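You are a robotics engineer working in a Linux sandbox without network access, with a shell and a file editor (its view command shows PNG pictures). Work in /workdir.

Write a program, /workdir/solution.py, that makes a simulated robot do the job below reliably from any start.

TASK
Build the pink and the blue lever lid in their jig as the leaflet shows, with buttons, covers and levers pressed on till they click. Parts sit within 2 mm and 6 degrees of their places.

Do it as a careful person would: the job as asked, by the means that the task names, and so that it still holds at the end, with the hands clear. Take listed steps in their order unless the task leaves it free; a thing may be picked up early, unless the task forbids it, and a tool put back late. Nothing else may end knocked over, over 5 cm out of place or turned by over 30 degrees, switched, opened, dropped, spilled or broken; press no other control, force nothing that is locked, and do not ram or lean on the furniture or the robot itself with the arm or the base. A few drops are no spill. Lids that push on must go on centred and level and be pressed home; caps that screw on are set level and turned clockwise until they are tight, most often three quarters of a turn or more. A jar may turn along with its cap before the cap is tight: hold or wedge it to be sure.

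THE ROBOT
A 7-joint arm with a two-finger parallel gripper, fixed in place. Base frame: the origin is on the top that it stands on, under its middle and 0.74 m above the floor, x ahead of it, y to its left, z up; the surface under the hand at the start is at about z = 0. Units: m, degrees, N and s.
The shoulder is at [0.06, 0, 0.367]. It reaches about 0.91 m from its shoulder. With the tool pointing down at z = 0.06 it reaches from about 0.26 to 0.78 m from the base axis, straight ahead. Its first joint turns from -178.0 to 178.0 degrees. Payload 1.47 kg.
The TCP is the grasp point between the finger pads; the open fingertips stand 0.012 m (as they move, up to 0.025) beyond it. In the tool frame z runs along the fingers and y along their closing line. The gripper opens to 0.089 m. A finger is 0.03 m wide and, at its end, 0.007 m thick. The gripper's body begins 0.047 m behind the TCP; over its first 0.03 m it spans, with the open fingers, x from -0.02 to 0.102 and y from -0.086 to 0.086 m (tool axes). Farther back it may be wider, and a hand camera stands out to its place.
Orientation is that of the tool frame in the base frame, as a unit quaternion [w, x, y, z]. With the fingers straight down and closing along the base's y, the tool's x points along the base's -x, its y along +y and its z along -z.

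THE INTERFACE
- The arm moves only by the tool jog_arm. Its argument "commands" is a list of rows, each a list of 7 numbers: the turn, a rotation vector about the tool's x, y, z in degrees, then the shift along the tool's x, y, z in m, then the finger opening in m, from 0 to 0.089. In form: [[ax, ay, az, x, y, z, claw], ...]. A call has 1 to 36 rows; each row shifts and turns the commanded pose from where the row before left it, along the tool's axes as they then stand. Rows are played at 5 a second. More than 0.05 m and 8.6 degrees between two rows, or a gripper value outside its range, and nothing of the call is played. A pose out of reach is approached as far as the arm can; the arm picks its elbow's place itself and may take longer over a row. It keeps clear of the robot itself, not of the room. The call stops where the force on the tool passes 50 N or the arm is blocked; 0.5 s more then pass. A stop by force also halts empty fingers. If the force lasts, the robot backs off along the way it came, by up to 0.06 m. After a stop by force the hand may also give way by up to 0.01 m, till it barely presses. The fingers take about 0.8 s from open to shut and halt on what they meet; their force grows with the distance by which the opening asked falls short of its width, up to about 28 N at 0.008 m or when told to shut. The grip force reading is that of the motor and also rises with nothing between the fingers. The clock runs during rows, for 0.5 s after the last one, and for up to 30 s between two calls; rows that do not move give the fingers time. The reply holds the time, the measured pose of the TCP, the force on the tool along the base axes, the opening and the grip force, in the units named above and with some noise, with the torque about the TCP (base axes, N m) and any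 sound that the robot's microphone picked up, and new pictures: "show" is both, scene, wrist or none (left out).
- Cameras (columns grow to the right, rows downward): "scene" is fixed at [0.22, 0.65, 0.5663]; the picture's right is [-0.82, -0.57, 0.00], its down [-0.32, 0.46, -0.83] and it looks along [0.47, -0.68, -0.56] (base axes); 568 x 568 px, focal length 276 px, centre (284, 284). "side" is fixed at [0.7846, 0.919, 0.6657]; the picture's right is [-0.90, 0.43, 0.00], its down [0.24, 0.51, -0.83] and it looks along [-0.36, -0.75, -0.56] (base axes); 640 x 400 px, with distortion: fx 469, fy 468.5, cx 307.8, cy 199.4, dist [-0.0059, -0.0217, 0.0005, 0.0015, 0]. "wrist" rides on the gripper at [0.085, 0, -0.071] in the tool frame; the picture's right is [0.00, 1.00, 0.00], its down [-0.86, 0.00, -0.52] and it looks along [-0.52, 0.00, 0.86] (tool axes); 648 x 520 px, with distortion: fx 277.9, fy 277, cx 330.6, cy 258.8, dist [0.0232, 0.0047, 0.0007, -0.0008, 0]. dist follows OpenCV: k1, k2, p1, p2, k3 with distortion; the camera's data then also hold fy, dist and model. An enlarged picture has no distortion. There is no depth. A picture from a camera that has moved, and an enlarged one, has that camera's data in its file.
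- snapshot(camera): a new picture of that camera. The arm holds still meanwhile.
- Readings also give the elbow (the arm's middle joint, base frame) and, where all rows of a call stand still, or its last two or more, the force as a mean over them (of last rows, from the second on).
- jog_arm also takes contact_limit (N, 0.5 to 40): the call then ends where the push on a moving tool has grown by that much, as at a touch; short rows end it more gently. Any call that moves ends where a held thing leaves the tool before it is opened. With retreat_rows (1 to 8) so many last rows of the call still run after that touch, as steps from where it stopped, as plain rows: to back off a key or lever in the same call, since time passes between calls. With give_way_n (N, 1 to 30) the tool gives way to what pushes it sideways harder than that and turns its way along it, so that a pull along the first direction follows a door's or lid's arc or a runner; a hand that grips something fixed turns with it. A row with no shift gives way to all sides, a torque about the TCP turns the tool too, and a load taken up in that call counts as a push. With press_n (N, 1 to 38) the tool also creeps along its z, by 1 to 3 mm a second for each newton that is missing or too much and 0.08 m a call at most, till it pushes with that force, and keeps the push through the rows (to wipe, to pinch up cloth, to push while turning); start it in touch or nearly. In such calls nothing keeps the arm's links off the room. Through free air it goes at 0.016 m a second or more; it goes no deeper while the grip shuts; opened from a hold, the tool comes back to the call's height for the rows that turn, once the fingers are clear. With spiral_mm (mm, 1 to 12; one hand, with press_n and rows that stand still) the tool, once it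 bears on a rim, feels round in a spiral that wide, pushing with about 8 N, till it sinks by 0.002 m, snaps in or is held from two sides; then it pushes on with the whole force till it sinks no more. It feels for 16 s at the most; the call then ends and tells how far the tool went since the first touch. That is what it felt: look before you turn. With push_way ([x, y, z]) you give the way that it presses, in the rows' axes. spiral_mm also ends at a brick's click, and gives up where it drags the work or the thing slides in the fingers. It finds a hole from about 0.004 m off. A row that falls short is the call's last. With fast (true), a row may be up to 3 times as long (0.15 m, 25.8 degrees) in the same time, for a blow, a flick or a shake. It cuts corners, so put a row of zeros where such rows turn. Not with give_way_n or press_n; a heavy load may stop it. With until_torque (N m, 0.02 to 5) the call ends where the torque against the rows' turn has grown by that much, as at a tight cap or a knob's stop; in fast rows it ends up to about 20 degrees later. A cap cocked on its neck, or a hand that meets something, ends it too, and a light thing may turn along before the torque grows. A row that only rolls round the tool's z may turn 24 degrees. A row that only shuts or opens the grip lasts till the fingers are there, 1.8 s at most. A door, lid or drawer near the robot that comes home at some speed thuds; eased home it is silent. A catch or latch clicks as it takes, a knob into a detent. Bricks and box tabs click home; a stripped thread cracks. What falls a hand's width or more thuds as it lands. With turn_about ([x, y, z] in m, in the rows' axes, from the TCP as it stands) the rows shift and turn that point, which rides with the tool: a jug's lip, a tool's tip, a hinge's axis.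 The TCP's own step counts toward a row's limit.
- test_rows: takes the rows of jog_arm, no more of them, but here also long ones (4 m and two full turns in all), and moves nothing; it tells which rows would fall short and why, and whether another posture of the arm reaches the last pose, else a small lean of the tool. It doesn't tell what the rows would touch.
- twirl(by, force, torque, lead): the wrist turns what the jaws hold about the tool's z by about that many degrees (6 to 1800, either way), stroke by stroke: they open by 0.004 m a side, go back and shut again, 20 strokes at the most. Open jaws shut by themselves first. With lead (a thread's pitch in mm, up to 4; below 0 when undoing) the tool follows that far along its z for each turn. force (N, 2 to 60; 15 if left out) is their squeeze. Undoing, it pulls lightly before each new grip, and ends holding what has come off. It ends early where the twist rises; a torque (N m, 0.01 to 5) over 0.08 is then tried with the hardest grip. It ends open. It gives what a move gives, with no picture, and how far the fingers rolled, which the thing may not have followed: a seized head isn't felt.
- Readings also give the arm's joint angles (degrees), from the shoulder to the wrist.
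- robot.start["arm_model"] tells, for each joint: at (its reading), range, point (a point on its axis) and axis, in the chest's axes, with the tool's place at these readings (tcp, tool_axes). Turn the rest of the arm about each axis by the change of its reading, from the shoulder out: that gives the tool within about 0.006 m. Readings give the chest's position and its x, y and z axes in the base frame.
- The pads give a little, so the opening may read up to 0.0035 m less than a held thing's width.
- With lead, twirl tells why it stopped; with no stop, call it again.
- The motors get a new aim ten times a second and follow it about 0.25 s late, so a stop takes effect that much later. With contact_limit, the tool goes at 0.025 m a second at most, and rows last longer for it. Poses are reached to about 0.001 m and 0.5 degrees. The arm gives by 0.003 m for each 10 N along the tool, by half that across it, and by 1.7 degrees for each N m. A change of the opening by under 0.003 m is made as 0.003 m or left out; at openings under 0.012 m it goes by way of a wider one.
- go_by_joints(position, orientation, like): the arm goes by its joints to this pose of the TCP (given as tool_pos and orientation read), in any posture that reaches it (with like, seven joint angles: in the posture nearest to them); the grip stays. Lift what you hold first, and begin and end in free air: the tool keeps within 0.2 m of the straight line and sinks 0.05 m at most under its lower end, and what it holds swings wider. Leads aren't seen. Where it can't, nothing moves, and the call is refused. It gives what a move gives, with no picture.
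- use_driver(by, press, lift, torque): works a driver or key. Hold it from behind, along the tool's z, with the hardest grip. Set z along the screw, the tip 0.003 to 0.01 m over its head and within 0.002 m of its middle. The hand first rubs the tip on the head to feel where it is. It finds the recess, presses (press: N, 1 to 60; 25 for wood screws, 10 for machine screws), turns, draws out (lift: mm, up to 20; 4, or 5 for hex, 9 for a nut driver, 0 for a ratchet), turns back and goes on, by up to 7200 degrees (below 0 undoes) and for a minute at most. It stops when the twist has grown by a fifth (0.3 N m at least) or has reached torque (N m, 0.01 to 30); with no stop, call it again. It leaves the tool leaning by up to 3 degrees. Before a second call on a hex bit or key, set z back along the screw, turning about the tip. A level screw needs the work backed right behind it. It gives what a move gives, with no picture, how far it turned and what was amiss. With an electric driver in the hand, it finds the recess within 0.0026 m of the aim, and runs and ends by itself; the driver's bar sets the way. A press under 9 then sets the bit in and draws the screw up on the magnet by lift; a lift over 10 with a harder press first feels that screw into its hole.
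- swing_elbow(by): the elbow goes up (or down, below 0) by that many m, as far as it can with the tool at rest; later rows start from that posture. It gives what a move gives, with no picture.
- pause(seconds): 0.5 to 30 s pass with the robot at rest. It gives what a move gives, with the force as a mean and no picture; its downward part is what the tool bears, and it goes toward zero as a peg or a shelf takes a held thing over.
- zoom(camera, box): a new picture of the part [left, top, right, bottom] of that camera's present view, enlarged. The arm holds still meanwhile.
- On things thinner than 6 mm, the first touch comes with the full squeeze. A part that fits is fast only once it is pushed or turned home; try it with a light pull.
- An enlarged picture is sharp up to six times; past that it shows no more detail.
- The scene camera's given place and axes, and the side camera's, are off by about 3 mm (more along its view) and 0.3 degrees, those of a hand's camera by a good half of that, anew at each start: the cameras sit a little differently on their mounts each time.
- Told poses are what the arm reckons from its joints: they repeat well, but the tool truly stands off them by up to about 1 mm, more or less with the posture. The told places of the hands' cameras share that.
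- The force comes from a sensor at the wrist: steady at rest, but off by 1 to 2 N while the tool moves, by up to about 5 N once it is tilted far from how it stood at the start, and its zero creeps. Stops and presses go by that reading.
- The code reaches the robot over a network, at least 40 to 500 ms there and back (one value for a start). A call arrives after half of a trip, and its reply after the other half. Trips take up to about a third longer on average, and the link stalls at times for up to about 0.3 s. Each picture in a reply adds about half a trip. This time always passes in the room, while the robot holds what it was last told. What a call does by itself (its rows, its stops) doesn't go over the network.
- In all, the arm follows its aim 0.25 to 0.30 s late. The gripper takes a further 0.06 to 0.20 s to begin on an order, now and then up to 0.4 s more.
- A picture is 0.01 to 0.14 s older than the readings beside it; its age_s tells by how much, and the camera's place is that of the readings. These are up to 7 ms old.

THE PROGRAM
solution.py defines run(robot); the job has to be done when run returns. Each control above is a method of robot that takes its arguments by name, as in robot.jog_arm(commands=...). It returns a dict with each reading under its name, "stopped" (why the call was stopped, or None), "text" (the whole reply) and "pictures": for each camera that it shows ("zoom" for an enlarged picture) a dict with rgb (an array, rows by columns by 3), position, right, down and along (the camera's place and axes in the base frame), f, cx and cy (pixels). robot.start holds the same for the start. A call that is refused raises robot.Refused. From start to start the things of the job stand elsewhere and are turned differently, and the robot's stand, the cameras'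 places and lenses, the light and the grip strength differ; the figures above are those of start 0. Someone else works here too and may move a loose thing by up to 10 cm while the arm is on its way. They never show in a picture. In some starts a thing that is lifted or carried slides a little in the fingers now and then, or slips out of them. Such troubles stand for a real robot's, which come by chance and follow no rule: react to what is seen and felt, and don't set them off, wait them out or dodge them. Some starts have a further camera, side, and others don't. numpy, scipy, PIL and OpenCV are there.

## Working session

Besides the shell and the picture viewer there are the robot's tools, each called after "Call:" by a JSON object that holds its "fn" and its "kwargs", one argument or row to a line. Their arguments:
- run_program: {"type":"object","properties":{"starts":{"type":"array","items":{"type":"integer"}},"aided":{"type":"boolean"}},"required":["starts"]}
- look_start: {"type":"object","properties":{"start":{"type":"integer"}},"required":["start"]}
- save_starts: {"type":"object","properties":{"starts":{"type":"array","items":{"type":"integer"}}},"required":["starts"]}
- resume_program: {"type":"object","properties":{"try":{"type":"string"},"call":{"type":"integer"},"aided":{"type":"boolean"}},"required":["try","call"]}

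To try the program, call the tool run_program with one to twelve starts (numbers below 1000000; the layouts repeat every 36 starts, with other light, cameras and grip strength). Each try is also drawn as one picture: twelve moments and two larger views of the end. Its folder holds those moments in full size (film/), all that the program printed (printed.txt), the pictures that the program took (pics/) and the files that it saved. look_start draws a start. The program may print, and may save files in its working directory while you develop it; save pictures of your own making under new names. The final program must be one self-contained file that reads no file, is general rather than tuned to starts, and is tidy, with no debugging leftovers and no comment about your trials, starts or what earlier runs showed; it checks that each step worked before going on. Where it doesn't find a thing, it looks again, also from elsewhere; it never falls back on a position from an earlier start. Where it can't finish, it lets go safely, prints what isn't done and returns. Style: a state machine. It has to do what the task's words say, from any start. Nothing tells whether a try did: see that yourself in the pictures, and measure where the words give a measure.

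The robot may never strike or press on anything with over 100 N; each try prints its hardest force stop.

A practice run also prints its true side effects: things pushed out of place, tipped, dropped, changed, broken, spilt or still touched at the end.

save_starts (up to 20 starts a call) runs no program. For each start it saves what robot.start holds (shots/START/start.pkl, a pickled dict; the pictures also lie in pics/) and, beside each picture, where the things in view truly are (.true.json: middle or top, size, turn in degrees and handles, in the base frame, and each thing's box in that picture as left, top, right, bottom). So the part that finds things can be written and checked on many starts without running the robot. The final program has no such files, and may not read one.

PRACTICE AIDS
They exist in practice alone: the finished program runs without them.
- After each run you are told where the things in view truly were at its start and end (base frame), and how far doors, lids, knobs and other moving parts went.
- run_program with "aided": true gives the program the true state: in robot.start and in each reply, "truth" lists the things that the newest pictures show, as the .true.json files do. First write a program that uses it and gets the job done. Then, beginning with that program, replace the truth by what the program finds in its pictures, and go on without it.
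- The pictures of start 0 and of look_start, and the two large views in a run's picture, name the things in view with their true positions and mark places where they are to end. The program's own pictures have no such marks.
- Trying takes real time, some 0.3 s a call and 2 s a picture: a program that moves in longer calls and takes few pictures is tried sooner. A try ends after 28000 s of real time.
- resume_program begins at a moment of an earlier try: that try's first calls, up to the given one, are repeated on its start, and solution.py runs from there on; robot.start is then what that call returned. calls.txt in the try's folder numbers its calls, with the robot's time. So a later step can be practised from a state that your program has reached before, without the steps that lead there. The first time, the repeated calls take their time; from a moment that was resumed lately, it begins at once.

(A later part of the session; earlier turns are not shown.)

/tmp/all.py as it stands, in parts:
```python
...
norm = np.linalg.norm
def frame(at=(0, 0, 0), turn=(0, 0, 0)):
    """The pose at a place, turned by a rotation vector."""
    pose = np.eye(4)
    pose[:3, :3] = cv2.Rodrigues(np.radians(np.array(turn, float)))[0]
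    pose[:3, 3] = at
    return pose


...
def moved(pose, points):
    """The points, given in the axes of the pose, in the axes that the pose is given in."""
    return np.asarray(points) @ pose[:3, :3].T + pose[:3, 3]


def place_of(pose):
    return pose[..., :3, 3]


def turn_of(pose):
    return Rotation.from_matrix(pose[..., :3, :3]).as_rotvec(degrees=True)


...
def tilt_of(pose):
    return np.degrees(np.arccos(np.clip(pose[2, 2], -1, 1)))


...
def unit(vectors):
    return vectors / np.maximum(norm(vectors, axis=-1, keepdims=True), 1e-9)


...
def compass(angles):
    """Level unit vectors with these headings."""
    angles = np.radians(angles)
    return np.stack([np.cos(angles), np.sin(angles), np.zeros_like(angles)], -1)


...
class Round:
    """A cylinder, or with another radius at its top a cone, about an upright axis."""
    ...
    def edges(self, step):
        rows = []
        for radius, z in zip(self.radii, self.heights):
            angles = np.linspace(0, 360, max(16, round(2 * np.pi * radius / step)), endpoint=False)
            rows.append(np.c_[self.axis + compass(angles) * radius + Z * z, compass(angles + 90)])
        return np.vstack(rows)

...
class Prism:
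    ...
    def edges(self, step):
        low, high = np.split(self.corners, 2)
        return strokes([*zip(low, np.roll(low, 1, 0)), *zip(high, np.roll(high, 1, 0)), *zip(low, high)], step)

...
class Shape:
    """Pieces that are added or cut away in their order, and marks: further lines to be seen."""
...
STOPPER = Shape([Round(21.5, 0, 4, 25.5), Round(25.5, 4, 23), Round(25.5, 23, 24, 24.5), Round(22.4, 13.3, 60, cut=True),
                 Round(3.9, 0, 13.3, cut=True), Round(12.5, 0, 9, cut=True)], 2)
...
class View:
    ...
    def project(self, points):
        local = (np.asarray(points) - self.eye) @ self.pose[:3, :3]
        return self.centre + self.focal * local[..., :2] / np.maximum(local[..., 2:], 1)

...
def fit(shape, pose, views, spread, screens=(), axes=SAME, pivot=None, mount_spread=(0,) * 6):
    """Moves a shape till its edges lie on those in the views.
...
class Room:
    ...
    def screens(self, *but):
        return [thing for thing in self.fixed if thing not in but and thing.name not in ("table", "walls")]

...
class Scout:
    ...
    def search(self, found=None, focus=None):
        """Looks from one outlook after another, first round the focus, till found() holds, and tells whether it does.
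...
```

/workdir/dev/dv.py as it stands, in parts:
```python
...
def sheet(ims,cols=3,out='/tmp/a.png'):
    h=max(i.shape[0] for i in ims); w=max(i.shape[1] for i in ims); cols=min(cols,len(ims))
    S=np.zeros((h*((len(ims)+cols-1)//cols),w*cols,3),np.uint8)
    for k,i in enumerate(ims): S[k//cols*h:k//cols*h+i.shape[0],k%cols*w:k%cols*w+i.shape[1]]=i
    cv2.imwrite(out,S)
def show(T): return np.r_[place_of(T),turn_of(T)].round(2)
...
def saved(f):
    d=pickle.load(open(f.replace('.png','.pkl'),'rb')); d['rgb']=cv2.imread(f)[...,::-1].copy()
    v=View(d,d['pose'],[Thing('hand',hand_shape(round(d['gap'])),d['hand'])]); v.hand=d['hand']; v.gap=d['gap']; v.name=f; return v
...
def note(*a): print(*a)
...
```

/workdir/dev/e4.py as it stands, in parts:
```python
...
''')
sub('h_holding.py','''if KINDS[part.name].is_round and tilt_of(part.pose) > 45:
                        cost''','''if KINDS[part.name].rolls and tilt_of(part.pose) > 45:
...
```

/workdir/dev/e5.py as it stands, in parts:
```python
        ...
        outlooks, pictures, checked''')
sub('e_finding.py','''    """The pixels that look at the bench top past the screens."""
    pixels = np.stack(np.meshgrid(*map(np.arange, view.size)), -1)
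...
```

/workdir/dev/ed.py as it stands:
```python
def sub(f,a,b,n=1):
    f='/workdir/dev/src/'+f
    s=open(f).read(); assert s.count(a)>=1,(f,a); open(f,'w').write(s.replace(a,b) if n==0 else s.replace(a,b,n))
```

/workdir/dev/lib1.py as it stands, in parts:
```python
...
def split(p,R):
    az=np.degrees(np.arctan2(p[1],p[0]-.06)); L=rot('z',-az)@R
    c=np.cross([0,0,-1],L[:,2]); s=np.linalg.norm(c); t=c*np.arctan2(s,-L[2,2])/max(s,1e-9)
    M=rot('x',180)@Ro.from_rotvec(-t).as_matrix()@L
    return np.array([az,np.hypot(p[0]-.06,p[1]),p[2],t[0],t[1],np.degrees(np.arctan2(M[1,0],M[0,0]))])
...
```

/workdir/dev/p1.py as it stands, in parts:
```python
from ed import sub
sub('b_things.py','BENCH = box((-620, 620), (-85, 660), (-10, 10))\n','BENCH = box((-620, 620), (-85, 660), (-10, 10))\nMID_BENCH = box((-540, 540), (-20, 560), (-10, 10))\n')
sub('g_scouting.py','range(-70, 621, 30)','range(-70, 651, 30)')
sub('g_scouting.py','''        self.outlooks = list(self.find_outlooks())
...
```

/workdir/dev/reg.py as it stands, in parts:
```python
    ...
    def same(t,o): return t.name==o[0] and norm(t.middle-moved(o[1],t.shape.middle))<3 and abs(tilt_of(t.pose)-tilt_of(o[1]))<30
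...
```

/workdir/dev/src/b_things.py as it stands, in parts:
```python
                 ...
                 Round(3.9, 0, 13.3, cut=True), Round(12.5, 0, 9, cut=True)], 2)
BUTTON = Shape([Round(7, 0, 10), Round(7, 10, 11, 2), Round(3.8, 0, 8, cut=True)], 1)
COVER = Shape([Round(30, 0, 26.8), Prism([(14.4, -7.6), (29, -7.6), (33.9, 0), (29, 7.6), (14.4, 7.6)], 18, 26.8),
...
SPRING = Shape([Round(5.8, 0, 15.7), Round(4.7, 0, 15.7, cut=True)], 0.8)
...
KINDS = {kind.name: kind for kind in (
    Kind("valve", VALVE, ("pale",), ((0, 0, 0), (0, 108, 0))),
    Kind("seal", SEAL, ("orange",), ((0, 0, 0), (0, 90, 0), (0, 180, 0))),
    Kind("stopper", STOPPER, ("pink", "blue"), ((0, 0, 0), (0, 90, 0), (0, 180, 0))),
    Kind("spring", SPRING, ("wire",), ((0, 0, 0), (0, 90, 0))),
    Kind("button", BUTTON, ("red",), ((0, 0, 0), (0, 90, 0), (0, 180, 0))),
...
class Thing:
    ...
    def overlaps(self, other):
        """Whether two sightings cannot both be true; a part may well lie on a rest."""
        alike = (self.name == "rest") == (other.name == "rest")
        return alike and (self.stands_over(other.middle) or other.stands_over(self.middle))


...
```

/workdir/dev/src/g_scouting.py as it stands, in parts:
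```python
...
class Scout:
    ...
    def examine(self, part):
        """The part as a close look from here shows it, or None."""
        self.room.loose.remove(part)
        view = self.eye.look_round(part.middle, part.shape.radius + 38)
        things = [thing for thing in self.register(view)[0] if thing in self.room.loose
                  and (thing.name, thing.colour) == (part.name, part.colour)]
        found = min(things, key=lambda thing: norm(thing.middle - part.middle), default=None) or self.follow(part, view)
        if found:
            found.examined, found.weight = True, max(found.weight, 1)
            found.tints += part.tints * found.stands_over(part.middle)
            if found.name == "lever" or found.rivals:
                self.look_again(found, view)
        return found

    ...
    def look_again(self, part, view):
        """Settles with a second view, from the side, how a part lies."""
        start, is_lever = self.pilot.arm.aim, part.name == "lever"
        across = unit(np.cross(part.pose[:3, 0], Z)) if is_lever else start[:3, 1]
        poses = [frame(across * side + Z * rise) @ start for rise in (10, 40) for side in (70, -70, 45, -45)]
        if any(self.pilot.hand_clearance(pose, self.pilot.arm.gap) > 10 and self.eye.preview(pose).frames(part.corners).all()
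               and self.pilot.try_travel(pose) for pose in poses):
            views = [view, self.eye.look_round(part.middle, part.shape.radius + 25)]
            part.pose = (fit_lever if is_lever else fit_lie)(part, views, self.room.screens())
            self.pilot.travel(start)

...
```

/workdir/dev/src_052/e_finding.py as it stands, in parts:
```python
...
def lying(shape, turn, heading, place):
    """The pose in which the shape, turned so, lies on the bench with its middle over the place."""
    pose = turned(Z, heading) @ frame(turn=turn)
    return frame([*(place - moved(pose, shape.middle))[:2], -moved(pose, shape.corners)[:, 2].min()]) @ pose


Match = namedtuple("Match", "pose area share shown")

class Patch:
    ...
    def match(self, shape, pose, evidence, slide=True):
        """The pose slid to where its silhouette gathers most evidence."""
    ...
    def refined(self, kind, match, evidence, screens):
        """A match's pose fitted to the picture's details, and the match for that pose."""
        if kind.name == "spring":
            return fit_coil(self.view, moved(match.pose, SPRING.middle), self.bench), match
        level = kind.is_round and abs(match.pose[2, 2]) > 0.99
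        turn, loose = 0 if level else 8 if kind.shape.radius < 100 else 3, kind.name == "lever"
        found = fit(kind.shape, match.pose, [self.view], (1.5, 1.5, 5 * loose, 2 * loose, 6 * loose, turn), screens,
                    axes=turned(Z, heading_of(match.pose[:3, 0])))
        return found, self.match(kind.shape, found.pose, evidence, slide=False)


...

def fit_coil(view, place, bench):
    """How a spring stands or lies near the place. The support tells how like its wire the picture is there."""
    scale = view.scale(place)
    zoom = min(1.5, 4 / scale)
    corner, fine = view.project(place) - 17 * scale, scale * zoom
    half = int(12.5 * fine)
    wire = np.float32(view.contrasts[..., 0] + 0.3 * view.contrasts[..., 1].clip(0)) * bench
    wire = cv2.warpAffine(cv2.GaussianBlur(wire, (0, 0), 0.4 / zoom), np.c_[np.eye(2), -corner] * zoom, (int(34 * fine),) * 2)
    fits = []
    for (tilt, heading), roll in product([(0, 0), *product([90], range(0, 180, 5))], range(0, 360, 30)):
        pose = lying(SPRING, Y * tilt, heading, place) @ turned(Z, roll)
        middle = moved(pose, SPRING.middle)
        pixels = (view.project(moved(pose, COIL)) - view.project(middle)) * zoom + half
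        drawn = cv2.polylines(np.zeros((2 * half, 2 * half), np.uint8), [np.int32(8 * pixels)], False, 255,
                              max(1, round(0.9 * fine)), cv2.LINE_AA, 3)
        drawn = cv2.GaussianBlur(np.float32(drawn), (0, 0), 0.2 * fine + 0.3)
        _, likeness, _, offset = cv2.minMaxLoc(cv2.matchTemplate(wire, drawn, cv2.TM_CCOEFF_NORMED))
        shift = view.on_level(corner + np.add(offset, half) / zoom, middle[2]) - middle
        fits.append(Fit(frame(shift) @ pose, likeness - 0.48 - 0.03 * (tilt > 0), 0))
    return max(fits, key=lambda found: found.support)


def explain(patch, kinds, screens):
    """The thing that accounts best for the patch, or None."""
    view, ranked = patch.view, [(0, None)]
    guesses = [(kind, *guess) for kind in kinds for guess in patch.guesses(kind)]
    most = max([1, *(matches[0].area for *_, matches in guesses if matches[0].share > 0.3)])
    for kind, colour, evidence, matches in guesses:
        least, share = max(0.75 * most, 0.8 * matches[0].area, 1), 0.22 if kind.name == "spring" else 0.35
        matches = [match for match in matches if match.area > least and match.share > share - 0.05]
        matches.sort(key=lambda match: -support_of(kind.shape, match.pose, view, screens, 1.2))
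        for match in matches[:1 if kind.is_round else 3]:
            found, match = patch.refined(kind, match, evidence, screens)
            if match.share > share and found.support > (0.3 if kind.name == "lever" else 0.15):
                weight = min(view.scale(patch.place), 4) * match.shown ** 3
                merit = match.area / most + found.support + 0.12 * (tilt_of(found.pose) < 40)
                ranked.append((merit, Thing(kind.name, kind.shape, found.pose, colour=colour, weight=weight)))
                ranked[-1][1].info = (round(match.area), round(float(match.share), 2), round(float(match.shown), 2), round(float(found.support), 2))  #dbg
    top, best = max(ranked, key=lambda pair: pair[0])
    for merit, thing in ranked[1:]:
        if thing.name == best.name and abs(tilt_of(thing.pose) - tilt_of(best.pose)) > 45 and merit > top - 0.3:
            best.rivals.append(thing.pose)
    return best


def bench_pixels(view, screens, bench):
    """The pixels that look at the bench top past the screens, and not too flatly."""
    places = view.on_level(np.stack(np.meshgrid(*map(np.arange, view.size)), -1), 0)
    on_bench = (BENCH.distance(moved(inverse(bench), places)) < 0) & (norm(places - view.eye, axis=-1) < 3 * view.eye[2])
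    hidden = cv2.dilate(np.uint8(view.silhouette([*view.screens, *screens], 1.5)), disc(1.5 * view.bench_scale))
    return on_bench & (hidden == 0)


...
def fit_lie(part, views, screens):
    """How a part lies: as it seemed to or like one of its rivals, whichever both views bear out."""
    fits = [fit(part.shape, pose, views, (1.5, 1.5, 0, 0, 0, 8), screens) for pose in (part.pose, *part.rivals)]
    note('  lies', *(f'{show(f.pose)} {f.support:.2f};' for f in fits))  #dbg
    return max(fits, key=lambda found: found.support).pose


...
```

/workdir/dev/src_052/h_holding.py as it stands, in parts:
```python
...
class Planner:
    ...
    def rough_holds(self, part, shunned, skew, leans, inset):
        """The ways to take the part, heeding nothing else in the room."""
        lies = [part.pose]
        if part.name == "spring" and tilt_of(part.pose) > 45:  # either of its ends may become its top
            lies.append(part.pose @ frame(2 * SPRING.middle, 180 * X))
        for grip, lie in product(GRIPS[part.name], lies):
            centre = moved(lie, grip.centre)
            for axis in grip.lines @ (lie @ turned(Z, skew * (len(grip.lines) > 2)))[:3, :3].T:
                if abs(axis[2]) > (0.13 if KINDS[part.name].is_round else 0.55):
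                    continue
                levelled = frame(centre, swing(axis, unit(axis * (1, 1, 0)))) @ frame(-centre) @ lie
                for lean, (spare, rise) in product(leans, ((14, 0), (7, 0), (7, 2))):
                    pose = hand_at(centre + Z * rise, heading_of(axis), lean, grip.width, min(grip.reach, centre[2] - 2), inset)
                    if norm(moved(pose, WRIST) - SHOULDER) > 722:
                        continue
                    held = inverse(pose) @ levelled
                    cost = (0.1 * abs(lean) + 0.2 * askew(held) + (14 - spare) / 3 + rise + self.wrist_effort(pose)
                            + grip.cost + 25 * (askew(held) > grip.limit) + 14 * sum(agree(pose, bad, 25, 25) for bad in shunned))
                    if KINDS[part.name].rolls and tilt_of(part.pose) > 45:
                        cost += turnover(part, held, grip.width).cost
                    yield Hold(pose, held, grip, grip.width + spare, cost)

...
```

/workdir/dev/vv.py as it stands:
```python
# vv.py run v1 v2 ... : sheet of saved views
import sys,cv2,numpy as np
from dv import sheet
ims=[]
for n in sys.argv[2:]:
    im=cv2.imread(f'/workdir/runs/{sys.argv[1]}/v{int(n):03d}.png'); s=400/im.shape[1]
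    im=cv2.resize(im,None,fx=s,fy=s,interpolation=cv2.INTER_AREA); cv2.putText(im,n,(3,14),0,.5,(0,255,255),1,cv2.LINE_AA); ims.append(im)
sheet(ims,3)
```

View /tmp/a.png

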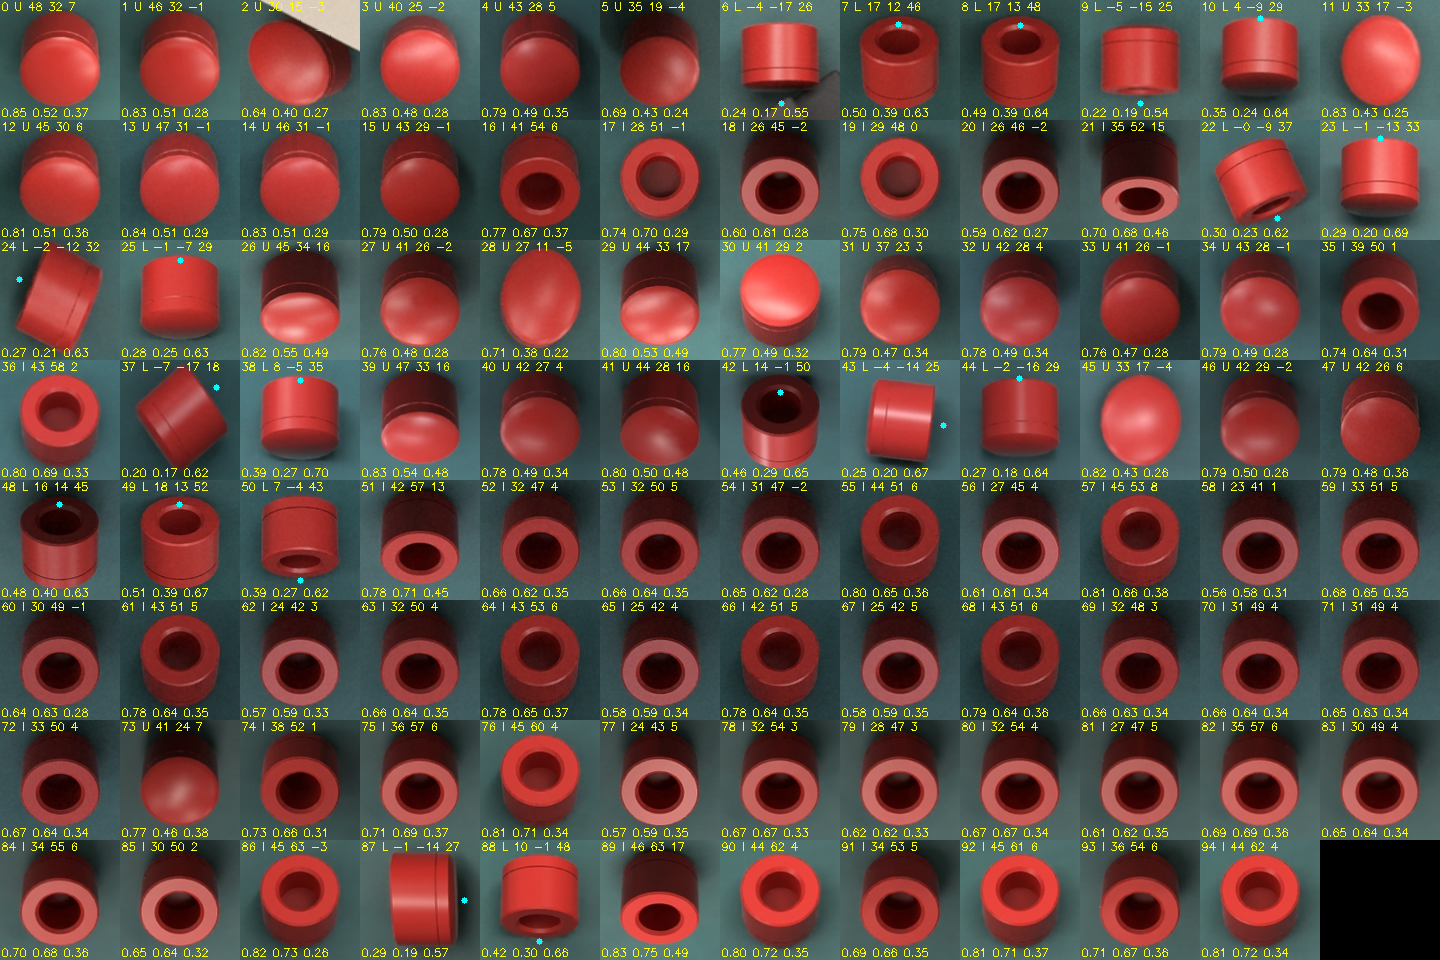

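```bash
cd /workdir/dev; cat > p2.py <<'EOF'
from ed import sub
sub('b_things.py','BUTTON = Shape([Round(7, 0, 10), Round(7, 10, 11, 2), Round(3.8, 0, 8, cut=True)], 1)',
 'BUTTON = Shape([Round(7, 0, 10), Round(7, 10, 11, 2), Round(3.7, 0, 8, cut=True), Round(4.4, 0, 0.7, 3.7, cut=True)], 1)')
sub('e_finding.py','''            return fit_coil(self.view, moved(match.pose, SPRING.middle), self.bench), match
''','''            fits = coil_fits(self.view, moved(match.pose, SPRING.middle), self.bench)
            return max(fits, key=lambda found: found.support), match
''')
sub('e_finding.py','''def fit_coil(view, place, bench):
    """How a spring stands or lies near the place. The support tells how like its wire the picture is there."""
''','''def coil_fits(view, place, bench):
    """A fit for each way in which a spring can stand or lie near the place; its support tells how like it the picture is."""
''')
sub('e_finding.py','''    return max(fits, key=lambda found: found.support)


def explain''','''    return fits


def explain''')
sub('e_finding.py','merit > top - 0.3:','merit > top - 0.35:')
sub('e_finding.py','''    """How a part lies: as it seemed to or like one of its rivals, whichever both views bear out."""
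    fits = [fit(part.shape, pose, views, (1.5, 1.5, 0, 0, 0, 8), screens) for pose in (part.pose, *part.rivals)]
    note('  lies', *(f'{show(f.pose)} {f.support:.2f};' for f in fits))  #dbg
    return max(fits, key=lambda found: found.support).pose
''','''    """How a part lies: as it seemed to, like one of its rivals or end for end, whichever explains most edges."""
    poses = [part.pose, *part.rivals]
    poses += [end_for_end(part.shape, pose) for pose in poses if abs(tilt_of(pose) - 90) < 5]
    fits = [fit(part.shape, pose, views, (1.5, 1.5, 0, 0, 0, 8), screens) for pose in poses]
    note('  lies', *(f'{show(f.pose)} {f.support:.2f} {(f.support - 0.3) * f.seen:.0f};' for f in fits))  #dbg
    return max(fits, key=lambda found: (found.support - 0.3) * found.seen).pose


def fit_spring(spring, views, screens, bench):
    """How a spring stands or lies; in one view alone, the two can look much the same."""
    fits = [coil_fits(view, spring.middle, bench_pixels(view, screens, bench)) for view in views]
    note('  coil', *(f'{show(a.pose)} {a.support:.2f} {b.support:.2f};' for a, b in (max(list(zip(*fits))[k], key=lambda p: p[0].support + p[1].support) for k in (slice(12), slice(12, None)))))  #dbg
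    return max(zip(*fits), key=lambda pair: pair[0].support + pair[1].support)[0].pose
''')
sub('e_finding.py','''Match = namedtuple''','''def end_for_end(shape, pose):
    return pose @ frame(2 * shape.middle * Z, 180 * X)


Match = namedtuple''')
sub('h_holding.py','lies.append(part.pose @ frame(2 * SPRING.middle, 180 * X))','lies.append(end_for_end(SPRING, part.pose))')
sub('g_scouting.py','''            if found.name == "lever" or found.rivals:
''','''            if found.overlaps(part) and abs(tilt_of(found.pose) - tilt_of(part.pose)) > 45:
                found.rivals.append(lying(part.shape, turn_of(part.pose), 0, found.middle))
            if found.name == "lever" or found.rivals or abs(tilt_of(found.pose) - 90) < 5:
''')
sub('g_scouting.py','''            part.pose = (fit_lever if is_lever else fit_lie)(part, views, self.room.screens())
''','''            if part.name == "spring":
                part.pose = fit_spring(part, views, self.room.screens(), self.leaflet.pose)
            else:
                part.pose = (fit_lever if is_lever else fit_lie)(part, views, self.room.screens())
''')
EOF
python3 p2.py; cat > t46.py <<'EOF'
# two-view decisions on all logged 'lies' cases, old against new
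from dv import *
import re,reg
from multiprocessing import Pool
import dv
dv.note=lambda *a: None
def cases():
    for d in sorted(glob.glob('/workdir/runs/0*_start*')):
        if not os.path.exists(d+'/log.txt'): continue
        seen=None; vs=[]
        for l in open(d+'/log.txt'):
            if l.startswith('STATE'): w=l.split(); name,call,part=w[1],int(w[-1]) if w[-2]=='call' else 0,w[2]
            if l.startswith('   view'): vs.append(int(l.split()[1]))
            if l.startswith('  lies'):
                P=[(np.array(m[1].split(),float),float(m[2])) for m in re.finditer(r'\[([^]]*)\] ([\d.]+)',l)]
                yield d,part,vs[-2:],P
def one(c):
    d,part,vs,P=c
    if part not in KINDS: return
    V=[saved(f'{d}/v{n:03d}.png') for n in vs]; S=KINDS[part].shape
    poses=[frame(p[:3],p[3:]) for p,s in P]; old=poses[np.argmax([s for p,s in P])]
    poses+=[end_for_end(S,p) for p in poses if abs(tilt_of(p)-90)<5]
    F=[fit(S,p,V,(1.5,1.5,0,0,0,8)) for p in poses]; G=[(f.support-.3)*f.seen for f in F]; new=F[np.argmax(G)].pose
    return d[14:],part,vs,bool(new[:3,2]@old[:3,2]>0.7),[(round(tilt_of(f.pose)),round(float(f.support),2),round(g)) for f,g in zip(F,G)]
if __name__=='__main__':
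    with Pool(2) as P: R=[r for r in P.map(one,list(cases()),2) if r]
    from collections import Counter
    print(Counter((r[1],r[3]) for r in R))
    for r in R:
        if r[1]!='button' and not r[3]: print(r)
    for k in ('stopper','cover','seal','valve'): print(*[r for r in R if r[1]==k][:6],sep='\n')
EOF
python3 t46.py | cut -c1-200
```

```text
Counter({('button', True): 59, ('seal', True): 37, ('button', False): 31, ('cover', True): 13, ('spring', True): 9, ('stopper', True): 6, ('spring', False): 5})
('030_start30', 'spring', [48, 49], False, [(0, 0.22, -21), (90, 0.22, -19), (90, 0.25, -11)])
('030_start30', 'spring', [58, 59], False, [(0, 0.23, -18), (90, 0.29, -3), (90, 0.29, -3)])
('030_start30', 'spring', [68, 69], False, [(0, 0.23, -17), (90, 0.27, -6), (90, 0.27, -6)])
('030_start30', 'spring', [72, 73], False, [(0, 0.26, -8), (90, 0.33, 7), (90, 0.34, 8)])
('030_start30', 'spring', [74, 75], False, [(0, 0.24, -14), (90, 0.27, -6), (90, 0.28, -5)])
('043_start59', 'stopper', [36, 37], True, [(0, 0.65, 340), (180, 0.29, -11)])
('054_start62', 'stopper', [44, 45], True, [(0, 0.28, -25), (180, 0.29, -7)])
('054_start62', 'stopper', [46, 47], True, [(0, 0.32, 25), (180, 0.35, 47)])
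('054_start63', 'stopper', [38, 39], True, [(0, 0.34, 41), (180, 0.25, -58)])
('054_start63', 'stopper', [41, 42], True, [(0, 0.33, 30), (180, 0.33, 28)])
('054_start65', 'stopper', [44, 45], True, [(0, 0.32, 17), (180, 0.31, 15)])
('028_start23', 'cover', [68, 69], True, [(0, 0.47, 194), (180, 0.26, -63), (180, 0.27, -48), (180, 0.25, -72)])
('035_start33', 'cover', [63, 64], True, [(0, 0.4, 116), (180, 0.15, -218), (180, 0.15, -222), (180, 0.15, -217)])
('036_start43', 'cover', [55, 56], True, [(0, 0.32, 21), (180, 0.41, 145), (180, 0.41, 146), (180, 0.37, 94)])
('036_start43', 'cover', [57, 58], True, [(0, 0.36, 68), (180, 0.43, 186), (180, 0.43, 177), (180, 0.41, 162)])
('036_start43', 'cover', [59, 60], True, [(0, 0.38, 83), (180, 0.46, 216), (180, 0.46, 216), (180, 0.46, 216)])
('040_start50', 'cover', [54, 55], True, [(0, 0.37, 75), (180, 0.19, -167), (180, 0.18, -180), (180, 0.19, -169)])
('034_start28', 'seal', [39, 40], True, [(0, 0.46, 89), (180, 0.31, 2)])
('035_start32', 'seal', [27, 28], True, [(0, 0.57, 139), (180, 0.35, 18)])
('035_start33', 'seal', [32, 33], True, [(180, 0.4, 39), (0, 0.21, -46)])
('036_start32', 'seal', [27, 28], True, [(0, 0.59, 147), (180, 0.33, 11)])
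('036_start44', 'seal', [30, 31], True, [(0, 0.59, 148), (180, 0.3, 1)])
('040_start49', 'seal', [29, 30], True, [(0, 0.54, 126), (180, 0.34, 17)])
```

```bash
cd /workdir/dev; for r in 62 63 65; do grep -B12 -A1 '^  lies' ../runs/054_start$r/log.txt | grep -v '^   t' | sed -e 's/  */ /g' | awk '/^ view/{v=$2;next} {if(v){printf "v%s ",v;v=""} print}' | grep -A2 'seen stopper' | cut -c1-180; echo; done; python3 - <<'EOF'
import cv2
from dv import sheet
ims=[]
for r,n in (('62',44),('62',45),('62',46),('63',38),('63',39),('63',41),('63',42),('65',44),('65',45)):
    im=cv2.imread(f'/workdir/runs/054_start{r}/v{n:03d}.png'); s=400/im.shape[1]
    im=cv2.resize(im,None,fx=s,fy=s,interpolation=cv2.INTER_AREA); cv2.putText(im,f'{r} {n}',(3,14),0,.5,(0,255,255),1,cv2.LINE_AA); ims.append(im)
sheet(ims,3)
EOF
```

```text
v43  seen stopper blue [448.8 387. 0. 0. 0. 0. ] (2314, 0.93, 1.0, 0.46) w1.6; button red [634.3 259.9 0. 0. 0. 0. ] (201, 0.85, 1.0, 0.8) w1.1; spring wire [526.4 207.7 0. 0. 0. -
plan stopper [448.8 387. 0. 0. 0. 0. ] [ 44.9 548.6 34.4 -0. -0. 75.1] open 65 cost 0.1 True
STATE approach stopper blue 316 s call 242
v44  seen stopper blue [448.2 387.7 0. 0. 0. 0. ] (2308, 0.93, 1.0, 0.34) w4.0; doubts
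v45  lies [448.3 387.8 0. 0. 0. -0. ] 0.28; [448.7 387.1 24. 0. 180. -0. ] 0.29;
plan stopper [448.7 387.1 24. 0. 180. -0. ] [ 44. 546.4 27. 54.3 -13.6 76. ] open 65 cost 51.5 False
v46  seen stopper blue [449. 386.3 0. 0. 0. 0. ] (2096, 0.83, 1.0, 0.35) w4.0; doubts
v47  lies [449.1 386.5 0. 0. 0. -0. ] 0.32; [448.6 386.9 24. 0. 180. -0. ] 0.35;

 seen stopper blue [ 283.1 -543.1 0. 0. 0. 0. ] (2879, 0.95, 1.0, 0.46) w1.9; cover blue [ 310.9 -469.1 -0. 0. 0. -85.8] (3271, 0.83, 0.96, 0.68) w1.5; doubts
plan stopper [ 283.1 -543.1 0. 0. 0. 0. ] [-67.7 587.1 34.4 -0. 0. -2.3] open 65 cost 0.0 True
STATE approach stopper blue 261 s call 198
v38  seen stopper blue [ 283.1 -543.1 0. 0. 0. 0. ] (2017, 0.81, 1.0, 0.35) w4.0; doubts [ 312. -469.]
v39  lies [ 283.1 -543.2 0. 0. 0. -0. ] 0.34; [ 283.1 -542.8 24. 0. 180. -0. ] 0.25;
--
--
v41  seen stopper blue [ 95.5 -327.8 0. 0. 0. 0. ] (2209, 0.88, 1.0, 0.34) w4.0; doubts
v42  lies [ 95.3 -327.7 0. 0. 0. -0. ] 0.33; [ 95.4 -327.2 24. 0. 180. -0. ] 0.33;
--

v44  seen stopper blue [520.1 273.2 0. 0. 0. 0. ] (2329, 0.94, 1.0, 0.36) w4.0; doubts [569. 342.]
v45  lies [520.2 273.2 0. 0. 0. 0. ] 0.32; [520.2 272.3 24. 0. 180. -0. ] 0.31;
--
```

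View /tmp/a.png

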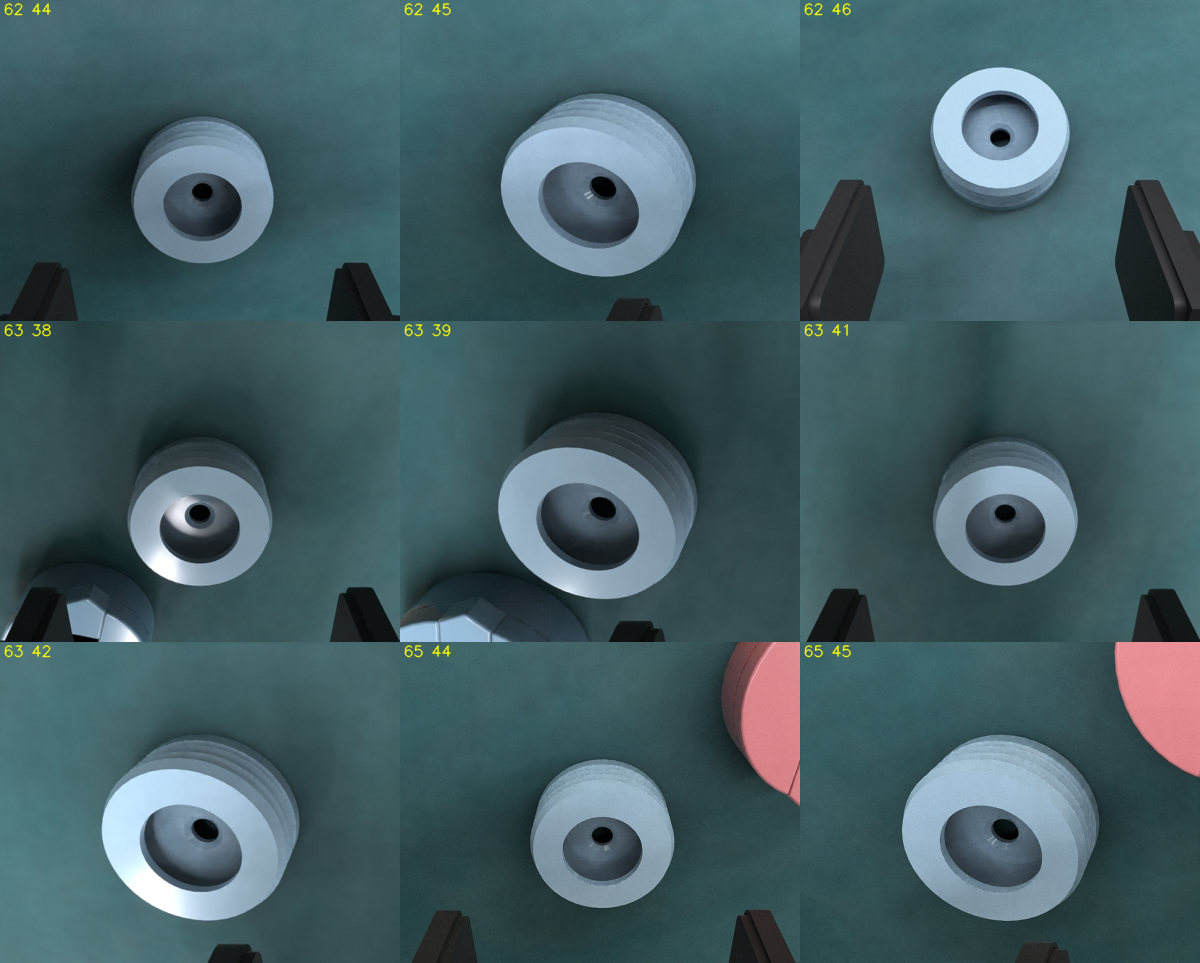

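```bash
cd /workdir/dev; cat > t47.py <<'EOF'
from dv import *
sets=[('62',(44,45,46,47),(448.6,387)),('63',(38,39),(283.1,-543)),('63',(41,42),(95.4,-327.4)),('65',(44,45),(520.2,272.8))]
rs=np.arange(2,27,0.2); zs=np.arange(-1,25,0.4); acc=np.zeros((len(zs),len(rs))); ims=[]
OUT=Shape([Round(21.5,0,4,25.5),Round(25.5,4,23),Round(25.5,23,24,24.5)],2)
for r,ns,xy in sets:
    V=[saved(f'/workdir/runs/054_start{r}/v{n:03d}.png') for n in ns]
    f=fit(OUT,frame((*xy,24),180*Y),[v.stencil for v in V],(1.5,1.5,0,0,0,0)); print(show(f.pose),f.support)
    for v in V:
        a=np.arange(0,360,4.)
        for i,z in enumerate(zs):
            P=moved(f.pose,rs[:,None,None]*compass(a)[None]+Z*z); T=compass(a+90)@f.pose[:3,:3].T
            px=v.project(P); n=unit(v.project(P+0.1*T)-px)@[[0,1],[-1,0]]
            gx,gy=(cv2.remap(s,px.astype(np.float32),None,cv2.INTER_LINEAR) for s in v.slopes)
            st=norm(gx*n[...,:1]+gy*n[...,1:],axis=-1)-1.2*norm(gy*n[...,:1]-gx*n[...,1:],axis=-1); st=st.clip(0)
            acc[i]+=(st**2/(st**2+4)).mean(1)
    ims.append((V[1],f.pose))
acc/=10
from scipy.ndimage import maximum_filter
for i,j in sorted(zip(*np.nonzero((acc==maximum_filter(acc,5))&(acc>0.14))),key=lambda p:-acc[p]): print('z %.1f r %.1f %.2f'%(zs[i],rs[j],acc[i,j]))
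pickle.dump([(v.name,p) for v,p in ims],open('t47.pkl','wb'))
EOF
python3 t47.py
```

```text
[448.6 387.   24.    0.  180.    0. ] 0.2578581312628602
[ 283.1 -542.7   24.     0.   180.     0. ] 0.1987317164534154
[  95.4 -327.1   24.     0.   180.     0. ] 0.2386278575521587
[520.2 272.3  24.    0.  180.    0. ] 0.27685647780235695
z 11.8 r 3.8 0.97
z -0.2 r 14.0 0.95
z -0.2 r 24.0 0.88
z 1.8 r 13.4 0.82
z 3.0 r 25.8 0.63
z 17.4 r 25.8 0.53
z 22.2 r 25.8 0.50
z 9.4 r 5.0 0.49
z 7.8 r 26.0 0.33
z 5.0 r 11.6 0.32
z 3.4 r 2.0 0.25
z 11.0 r 19.4 0.25
z 15.8 r 22.6 0.25
z 14.2 r 21.4 0.24
z 14.2 r 23.4 0.24
z 12.2 r 6.4 0.22
z 13.4 r 7.0 0.21
z 2.6 r 9.2 0.20
z 23.8 r 2.0 0.20
z 23.0 r 2.6 0.20
z 1.4 r 3.4 0.19
z 17.4 r 14.6 0.18
z 23.4 r 18.2 0.18
z 22.2 r 20.4 0.17
z 21.0 r 19.8 0.17
z 19.4 r 19.2 0.17
z 18.2 r 18.4 0.17
z 19.4 r 15.8 0.17
z 16.2 r 17.4 0.17
z 19.8 r 22.8 0.16
z 21.0 r 16.8 0.16
z 14.6 r 16.2 0.16
z 24.6 r 19.4 0.16
z 19.0 r 2.0 0.15
```

```bash
cd /workdir/dev; cat > t48.py <<'EOF'
from dv import *
import re
from multiprocessing import Pool
NEW=Shape([Round(24,0,2.4,25.5),Round(25.5,2.4,23),Round(25.5,23,24,24.5),Round(22.4,13.3,60,cut=True),
  Round(14,0,1.8,13.6,cut=True),Round(13.6,1.8,11.8,3.8,cut=True),Round(3.8,0,13.3,cut=True)],2)
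MID=Shape([Round(21.5,0,4,25.5),Round(25.5,4,23),Round(25.5,23,24,24.5),Round(22.4,13.3,60,cut=True),
  Round(14,0,1.8,13.6,cut=True),Round(13.6,1.8,11.8,3.8,cut=True),Round(3.8,0,13.3,cut=True)],2)
def cases(pat):
    for d in sorted(glob.glob('/workdir/runs/'+pat)):
        for l in open(d+'/log.txt'):
            if l.startswith('STATE'): st=l
            if l.startswith('   view'): n=int(l.split()[1])
            if l.startswith('  seen') and 'stopper' in st:
                m=re.search(r'stopper \w+ \[([^\]]*)\] \([^)]*\) w(\S+?)[; ]',l)
                if m and float(m[2])>2.4: yield d,n,np.array(m[1].split(),float)
def one(c):
    d,n,p=c; v=saved(f'{d}/v{n:03d}.png'); P=frame(p[:3],p[3:]); mid=moved(P,STOPPER.middle); out=[]
    for S in (STOPPER,NEW):
        poses=[lying(S,Y*t,0,mid) for t in (0,180)] if abs(tilt_of(P)-90)>5 else [P,end_for_end(S,P)]
        F=[fit(S,q,[v],(1.5,1.5,0,0,0,8)) for q in poses]
        out.append([(round(float(f.support),2),round((f.support-.3)*f.seen)) for f in F]+[(place_of(F[0].pose)-p[:3]).round(1)[:2]])
    return d[14:],n,round(tilt_of(P)),out
if __name__=='__main__':
    with Pool(2) as P:
        for r in P.map(one,list(cases('054*'))+list(cases('043_start6[0-5]'))): print(*r)
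EOF
python3 t48.py | cut -c1-200
```

```text
054_start62 31 0 [[(0.63, 178), (0.32, 8), array([ 0., -0.])], [(0.57, 144), (0.36, 31), array([ 0. , -0.1])]]
054_start62 33 0 [[(0.63, 176), (0.32, 9), array([ 0., -0.])], [(0.59, 157), (0.35, 28), array([-0.,  0.])]]
054_start62 35 0 [[(0.65, 185), (0.31, 7), array([ 0., -0.])], [(0.6, 158), (0.35, 27), array([ 0. , -0.1])]]
054_start62 38 0 [[(0.62, 172), (0.31, 6), array([-0.,  0.])], [(0.55, 136), (0.35, 29), array([-0., -0.])]]
054_start62 40 0 [[(0.66, 191), (0.32, 13), array([ 0., -0.])], [(0.61, 164), (0.36, 31), array([-0.,  0.])]]
054_start62 44 0 [[(0.33, 19), (0.34, 22), array([ 0., -0.])], [(0.37, 38), (0.63, 179), array([ 0.1, -0.2])]]
054_start62 46 0 [[(0.35, 29), (0.35, 28), array([-0., -0.])], [(0.34, 19), (0.69, 218), array([-0. ,  0.1])]]
054_start62 48 90 [[(0.42, 48), (0.26, -12), array([-0. ,  0.1])], [(0.48, 76), (0.42, 41), array([-0.1,  0. ])]]
054_start62 49 90 [[(0.5, 95), (0.25, -26), array([-0.,  0.])], [(0.56, 124), (0.31, 3), array([-0.1,  0. ])]]
054_start62 50 0 [[(0.55, 122), (0.3, 0), array([0., 0.])], [(0.57, 137), (0.33, 16), array([0., 0.])]]
054_start62 51 0 [[(0.67, 198), (0.34, 19), array([ 0., -0.])], [(0.62, 168), (0.34, 22), array([0., 0.])]]
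054_start63 29 0 [[(0.69, 205), (0.28, -9), array([-0., -0.])], [(0.65, 190), (0.36, 28), array([-0.,  0.])]]
054_start63 31 0 [[(0.64, 181), (0.32, 8), array([0., 0.])], [(0.6, 158), (0.35, 29), array([0.1, 0. ])]]
054_start63 33 0 [[(0.62, 170), (0.3, 0), array([-0.,  0.])], [(0.58, 153), (0.34, 22), array([-0.1,  0. ])]]
054_start63 36 0 [[(0.65, 188), (0.32, 12), array([ 0., -0.])], [(0.6, 162), (0.36, 32), array([-0., -0.])]]
054_start63 38 0 [[(0.35, 26), (0.3, -1), array([ 0., -0.])], [(0.39, 50), (0.66, 189), array([0., 0.])]]
054_start63 41 0 [[(0.34, 24), (0.32, 11), array([-0.,  0.])], [(0.39, 46), (0.69, 205), array([-0. ,  0.1])]]
054_start65 32 0 [[(0.68, 204), (0.33, 17), array([ 0., -0.])], [(0.62, 172), (0.37, 38), array([-0., -0.])]]
054_start65 34 0 [[(0.68, 203), (0.31, 7), array([-0.,  0.])], [(0.6, 165), (0.38, 45), array([-0., -0.])]]
054_start65 36 0 [[(0.7, 216), (0.34, 22), array([ 0., -0.])], [(0.65, 185), (0.39, 46), array([ 0., -0.])]]
054_start65 40 0 [[(0.67, 197), (0.3, 2), array([ 0., -0.])], [(0.61, 163), (0.36, 32), array([ 0., -0.])]]
054_start65 42 0 [[(0.69, 210), (0.34, 19), array([0., 0.])], [(0.63, 179), (0.38, 42), array([0., 0.])]]
054_start65 44 0 [[(0.36, 33), (0.36, 33), array([-0.1,  0. ])], [(0.35, 26), (0.62, 174), array([-0.1, -0.3])]]
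054_start69 31 0 [[(0.67, 197), (0.32, 8), array([0., 0.])], [(0.61, 168), (0.35, 28), array([-0.,  0.])]]
054_start69 33 0 [[(0.68, 203), (0.31, 7), array([ 0., -0.])], [(0.62, 173), (0.35, 28), array([-0. , -0.1])]]
054_start69 37 0 [[(0.67, 198), (0.33, 19), array([-0.,  0.])], [(0.61, 165), (0.37, 39), array([-0.,  0.])]]
054_start69 40 0 [[(0.69, 208), (0.33, 14), array([-0.,  0.])], [(0.64, 179), (0.36, 35), array([-0. ,  0.1])]]
054_start69 42 0 [[(0.65, 188), (0.32, 12), array([0., 0.])], [(0.59, 159), (0.37, 40), array([-0.,  0.])]]
054_start69 44 90 [[(0.38, 41), (0.24, -28), array([-0., -0.])], [(0.65, 171), (0.32, 7), array([-0., -0.])]]
054_start69 45 90 [[(0.56, 103), (0.38, 27), array([-0., -0.])], [(0.55, 97), (0.46, 54), array([-0.,  0.])]]
054_start69 46 90 [[(0.54, 95), (0.38, 29), array([ 0. , -0.1])], [(0.55, 98), (0.47, 56), array([ 0., -0.])]]
054_start69 47 90 [[(0.56, 126), (0.36, 28), array([-0.,  0.])], [(0.57, 127), (0.3, 1), array([0., 0.])]]
054_start69 48 0 [[(0.59, 142), (0.39, 42), array([0., 0.])], [(0.58, 144), (0.28, -12), array([0., 0.])]]
054_start69 49 0 [[(0.68, 202), (0.32, 11), array([-0.,  0.])], [(0.62, 168), (0.37, 39), array([0., 0.])]]
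043_start60 31 0 [[(0.74, 231), (0.27, -15), array([0., 0.])], [(0.67, 202), (0.34, 21), array([0. , 0.1])]]
043_start60 34 0 [[(0.65, 184), (0.32, 9), array([0., 0.])], [(0.6, 157), (0.34, 22), array([-0. ,  0.1])]]
043_start61 30 0 [[(0.66, 192), (0.31, 4), array([0., 0.])], [(0.62, 170), (0.33, 16), array([-0. ,  0.1])]]
043_start61 33 0 [[(0.67, 199), (0.31, 5), array([-0.,  0.])], [(0.62, 171), (0.34, 23), array([-0. ,  0.1])]]
043_start62 27 0 [[(0.69, 209), (0.33, 18), array([0., 0.])], [(0.63, 177), (0.38, 42), array([0., 0.])]]
043_start62 30 0 [[(0.67, 197), (0.33, 16), array([0., 0.])], [(0.62, 168), (0.36, 34), array([-0.,  0.])]]
043_start63 28 0 [[(0.68, 199), (0.28, -11), array([0., 0.])], [(0.62, 178), (0.34, 23), array([0. , 0.1])]]
043_start63 31 0 [[(0.64, 183), (0.33, 13), array([0., 0.])], [(0.59, 153), (0.35, 28), array([0.1, 0. ])]]
043_start64 38 0 [[(0.58, 148), (0.31, 5), array([ 0., -0.])], [(0.53, 122), (0.31, 6), array([0.1, 0.1])]]
043_start64 41 0 [[(0.62, 172), (0.31, 6), array([0., 0.])], [(0.57, 140), (0.32, 10), array([0.1, 0.1])]]
043_start65 30 0 [[(0.67, 199), (0.32, 10), array([-0.,  0.])], [(0.6, 160), (0.38, 44), array([-0., -0.])]]
043_start65 33 0 [[(0.66, 192), (0.31, 7), array([ 0., -0.])], [(0.6, 159), (0.37, 39), array([ 0., -0.])]]
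```

```bash
cd /workdir/dev; cat > t49.py <<'EOF'
from t48 import *
C=list(cases('054*'))[::2]
def shape(r0,z1,rb,zc):
    return Shape([Round(r0,0,z1,25.5),Round(25.5,z1,23),Round(25.5,23,24,24.5),Round(22.4,13.3,60,cut=True),
  Round(14,0,1.8,13.6,cut=True),Round(13.6,1.8,zc,rb,cut=True),Round(rb,0,13.3,cut=True)],2)
V=[(saved(f'{d}/v{n:03d}.png'),frame(p[:3],p[3:]),(d[-2:],n) in (('62',44),('62',46),('63',38),('63',41),('65',44))) for d,n,p in C]
for a in ((24,2.4,3.8,11.8),(24,2.4,3.9,11.7),(24,3.5,3.9,11.7),(23.5,3.3,3.9,11.7),(23,4,3.9,11.7),(21.5,4,3.9,11.7)):
    S=shape(*a); r={0:[],90:[],180:[]}
    for v,P,inv in V:
        if inv: P=end_for_end(S,P)
        r[round(tilt_of(P)/90)*90].append(fit(S,P,[v],(1.5,1.5,0,0,0,8)).support)
    print(a,{k:round(float(np.mean(x)),3) for k,x in r.items()})
EOF
python3 t49.py; grep -v '^   t' ../runs/036_start43/log.txt | grep -A1 'view \(55\|56\|57\|58\|59\|60\|61\|62\)$' | cut -c1-200; python3 vv.py 036_start43 55 56 57 58 59 60 61 62 63
```

```text
(24, 2.4, 3.8, 11.8) {0: 0.604, 90: 0.588, 180: 0.657}
(24, 2.4, 3.9, 11.7) {0: 0.606, 90: 0.588, 180: 0.659}
(24, 3.5, 3.9, 11.7) {0: 0.632, 90: 0.652, 180: 0.737}
(23.5, 3.3, 3.9, 11.7) {0: 0.642, 90: 0.528, 180: 0.489}
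(23, 4, 3.9, 11.7) {0: 0.65, 90: 0.524, 180: 0.492}
(21.5, 4, 3.9, 11.7) {0: 0.656, 90: 0.51, 180: 0.485}
   view 55
  seen cover pink [643.4  27.3   0.    0.    0.   76.2] (3193, 0.9, 1.0, 0.37) w3.6; doubts [613. 108.]
   view 56
  lies [643.4  27.2   0.    0.    0.   77.3] 0.32; [643.4  27.2  26.8 -73.7 164.2   0. ] 0.41; [643.5  27.2  26.8 -73.5 164.3   0. ] 0.41; [643.4  27.2  26.8 -22.7 178.6   0. ] 0.37;
--
   view 57
  seen cover pink [515.7   0.2  -0.    0.    0.   40.3] (3172, 0.89, 1.0, 0.42) w2.3; doubts [615.  90.]
   view 58
  lies [515.5  -0.1  -0.    0.    0.   45.9] 0.36; [515.5  -0.1  26.8 -63.3 168.5   0. ] 0.44; [515.5  -0.1  26.8 -17.7 179.1   0. ] 0.43; [ 515.5   -0.2   26.8 -157.5   87.1    0. ] 0.41;
--
   view 59
  seen cover pink [515.8  -0.1   0.    0.    0.   72. ] (3108, 0.86, 1.0, 0.42) w3.6; doubts
   view 60
  lies [515.7  -0.1   0.    0.    0.   67.8] 0.38; [515.8  -0.2  26.8 173.6  47.4  -0. ] 0.46; [515.8  -0.2  26.8 173.6  47.4  -0. ] 0.46; [515.8  -0.2  26.8 173.6  47.4  -0. ] 0.46;
--
   view 61
  seen cover pink [506.3  49.9  30.   81.6 -60.4  81.6] (2316, 0.95, 1.0, 0.72) w2.8; doubts [610.  91.]
--
   view 62
  seen cover pink [505.8  49.6  30.   81.5 -60.5  81.5] (2301, 0.92, 1.0, 0.74) w3.2; doubts [588. 110.]
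```

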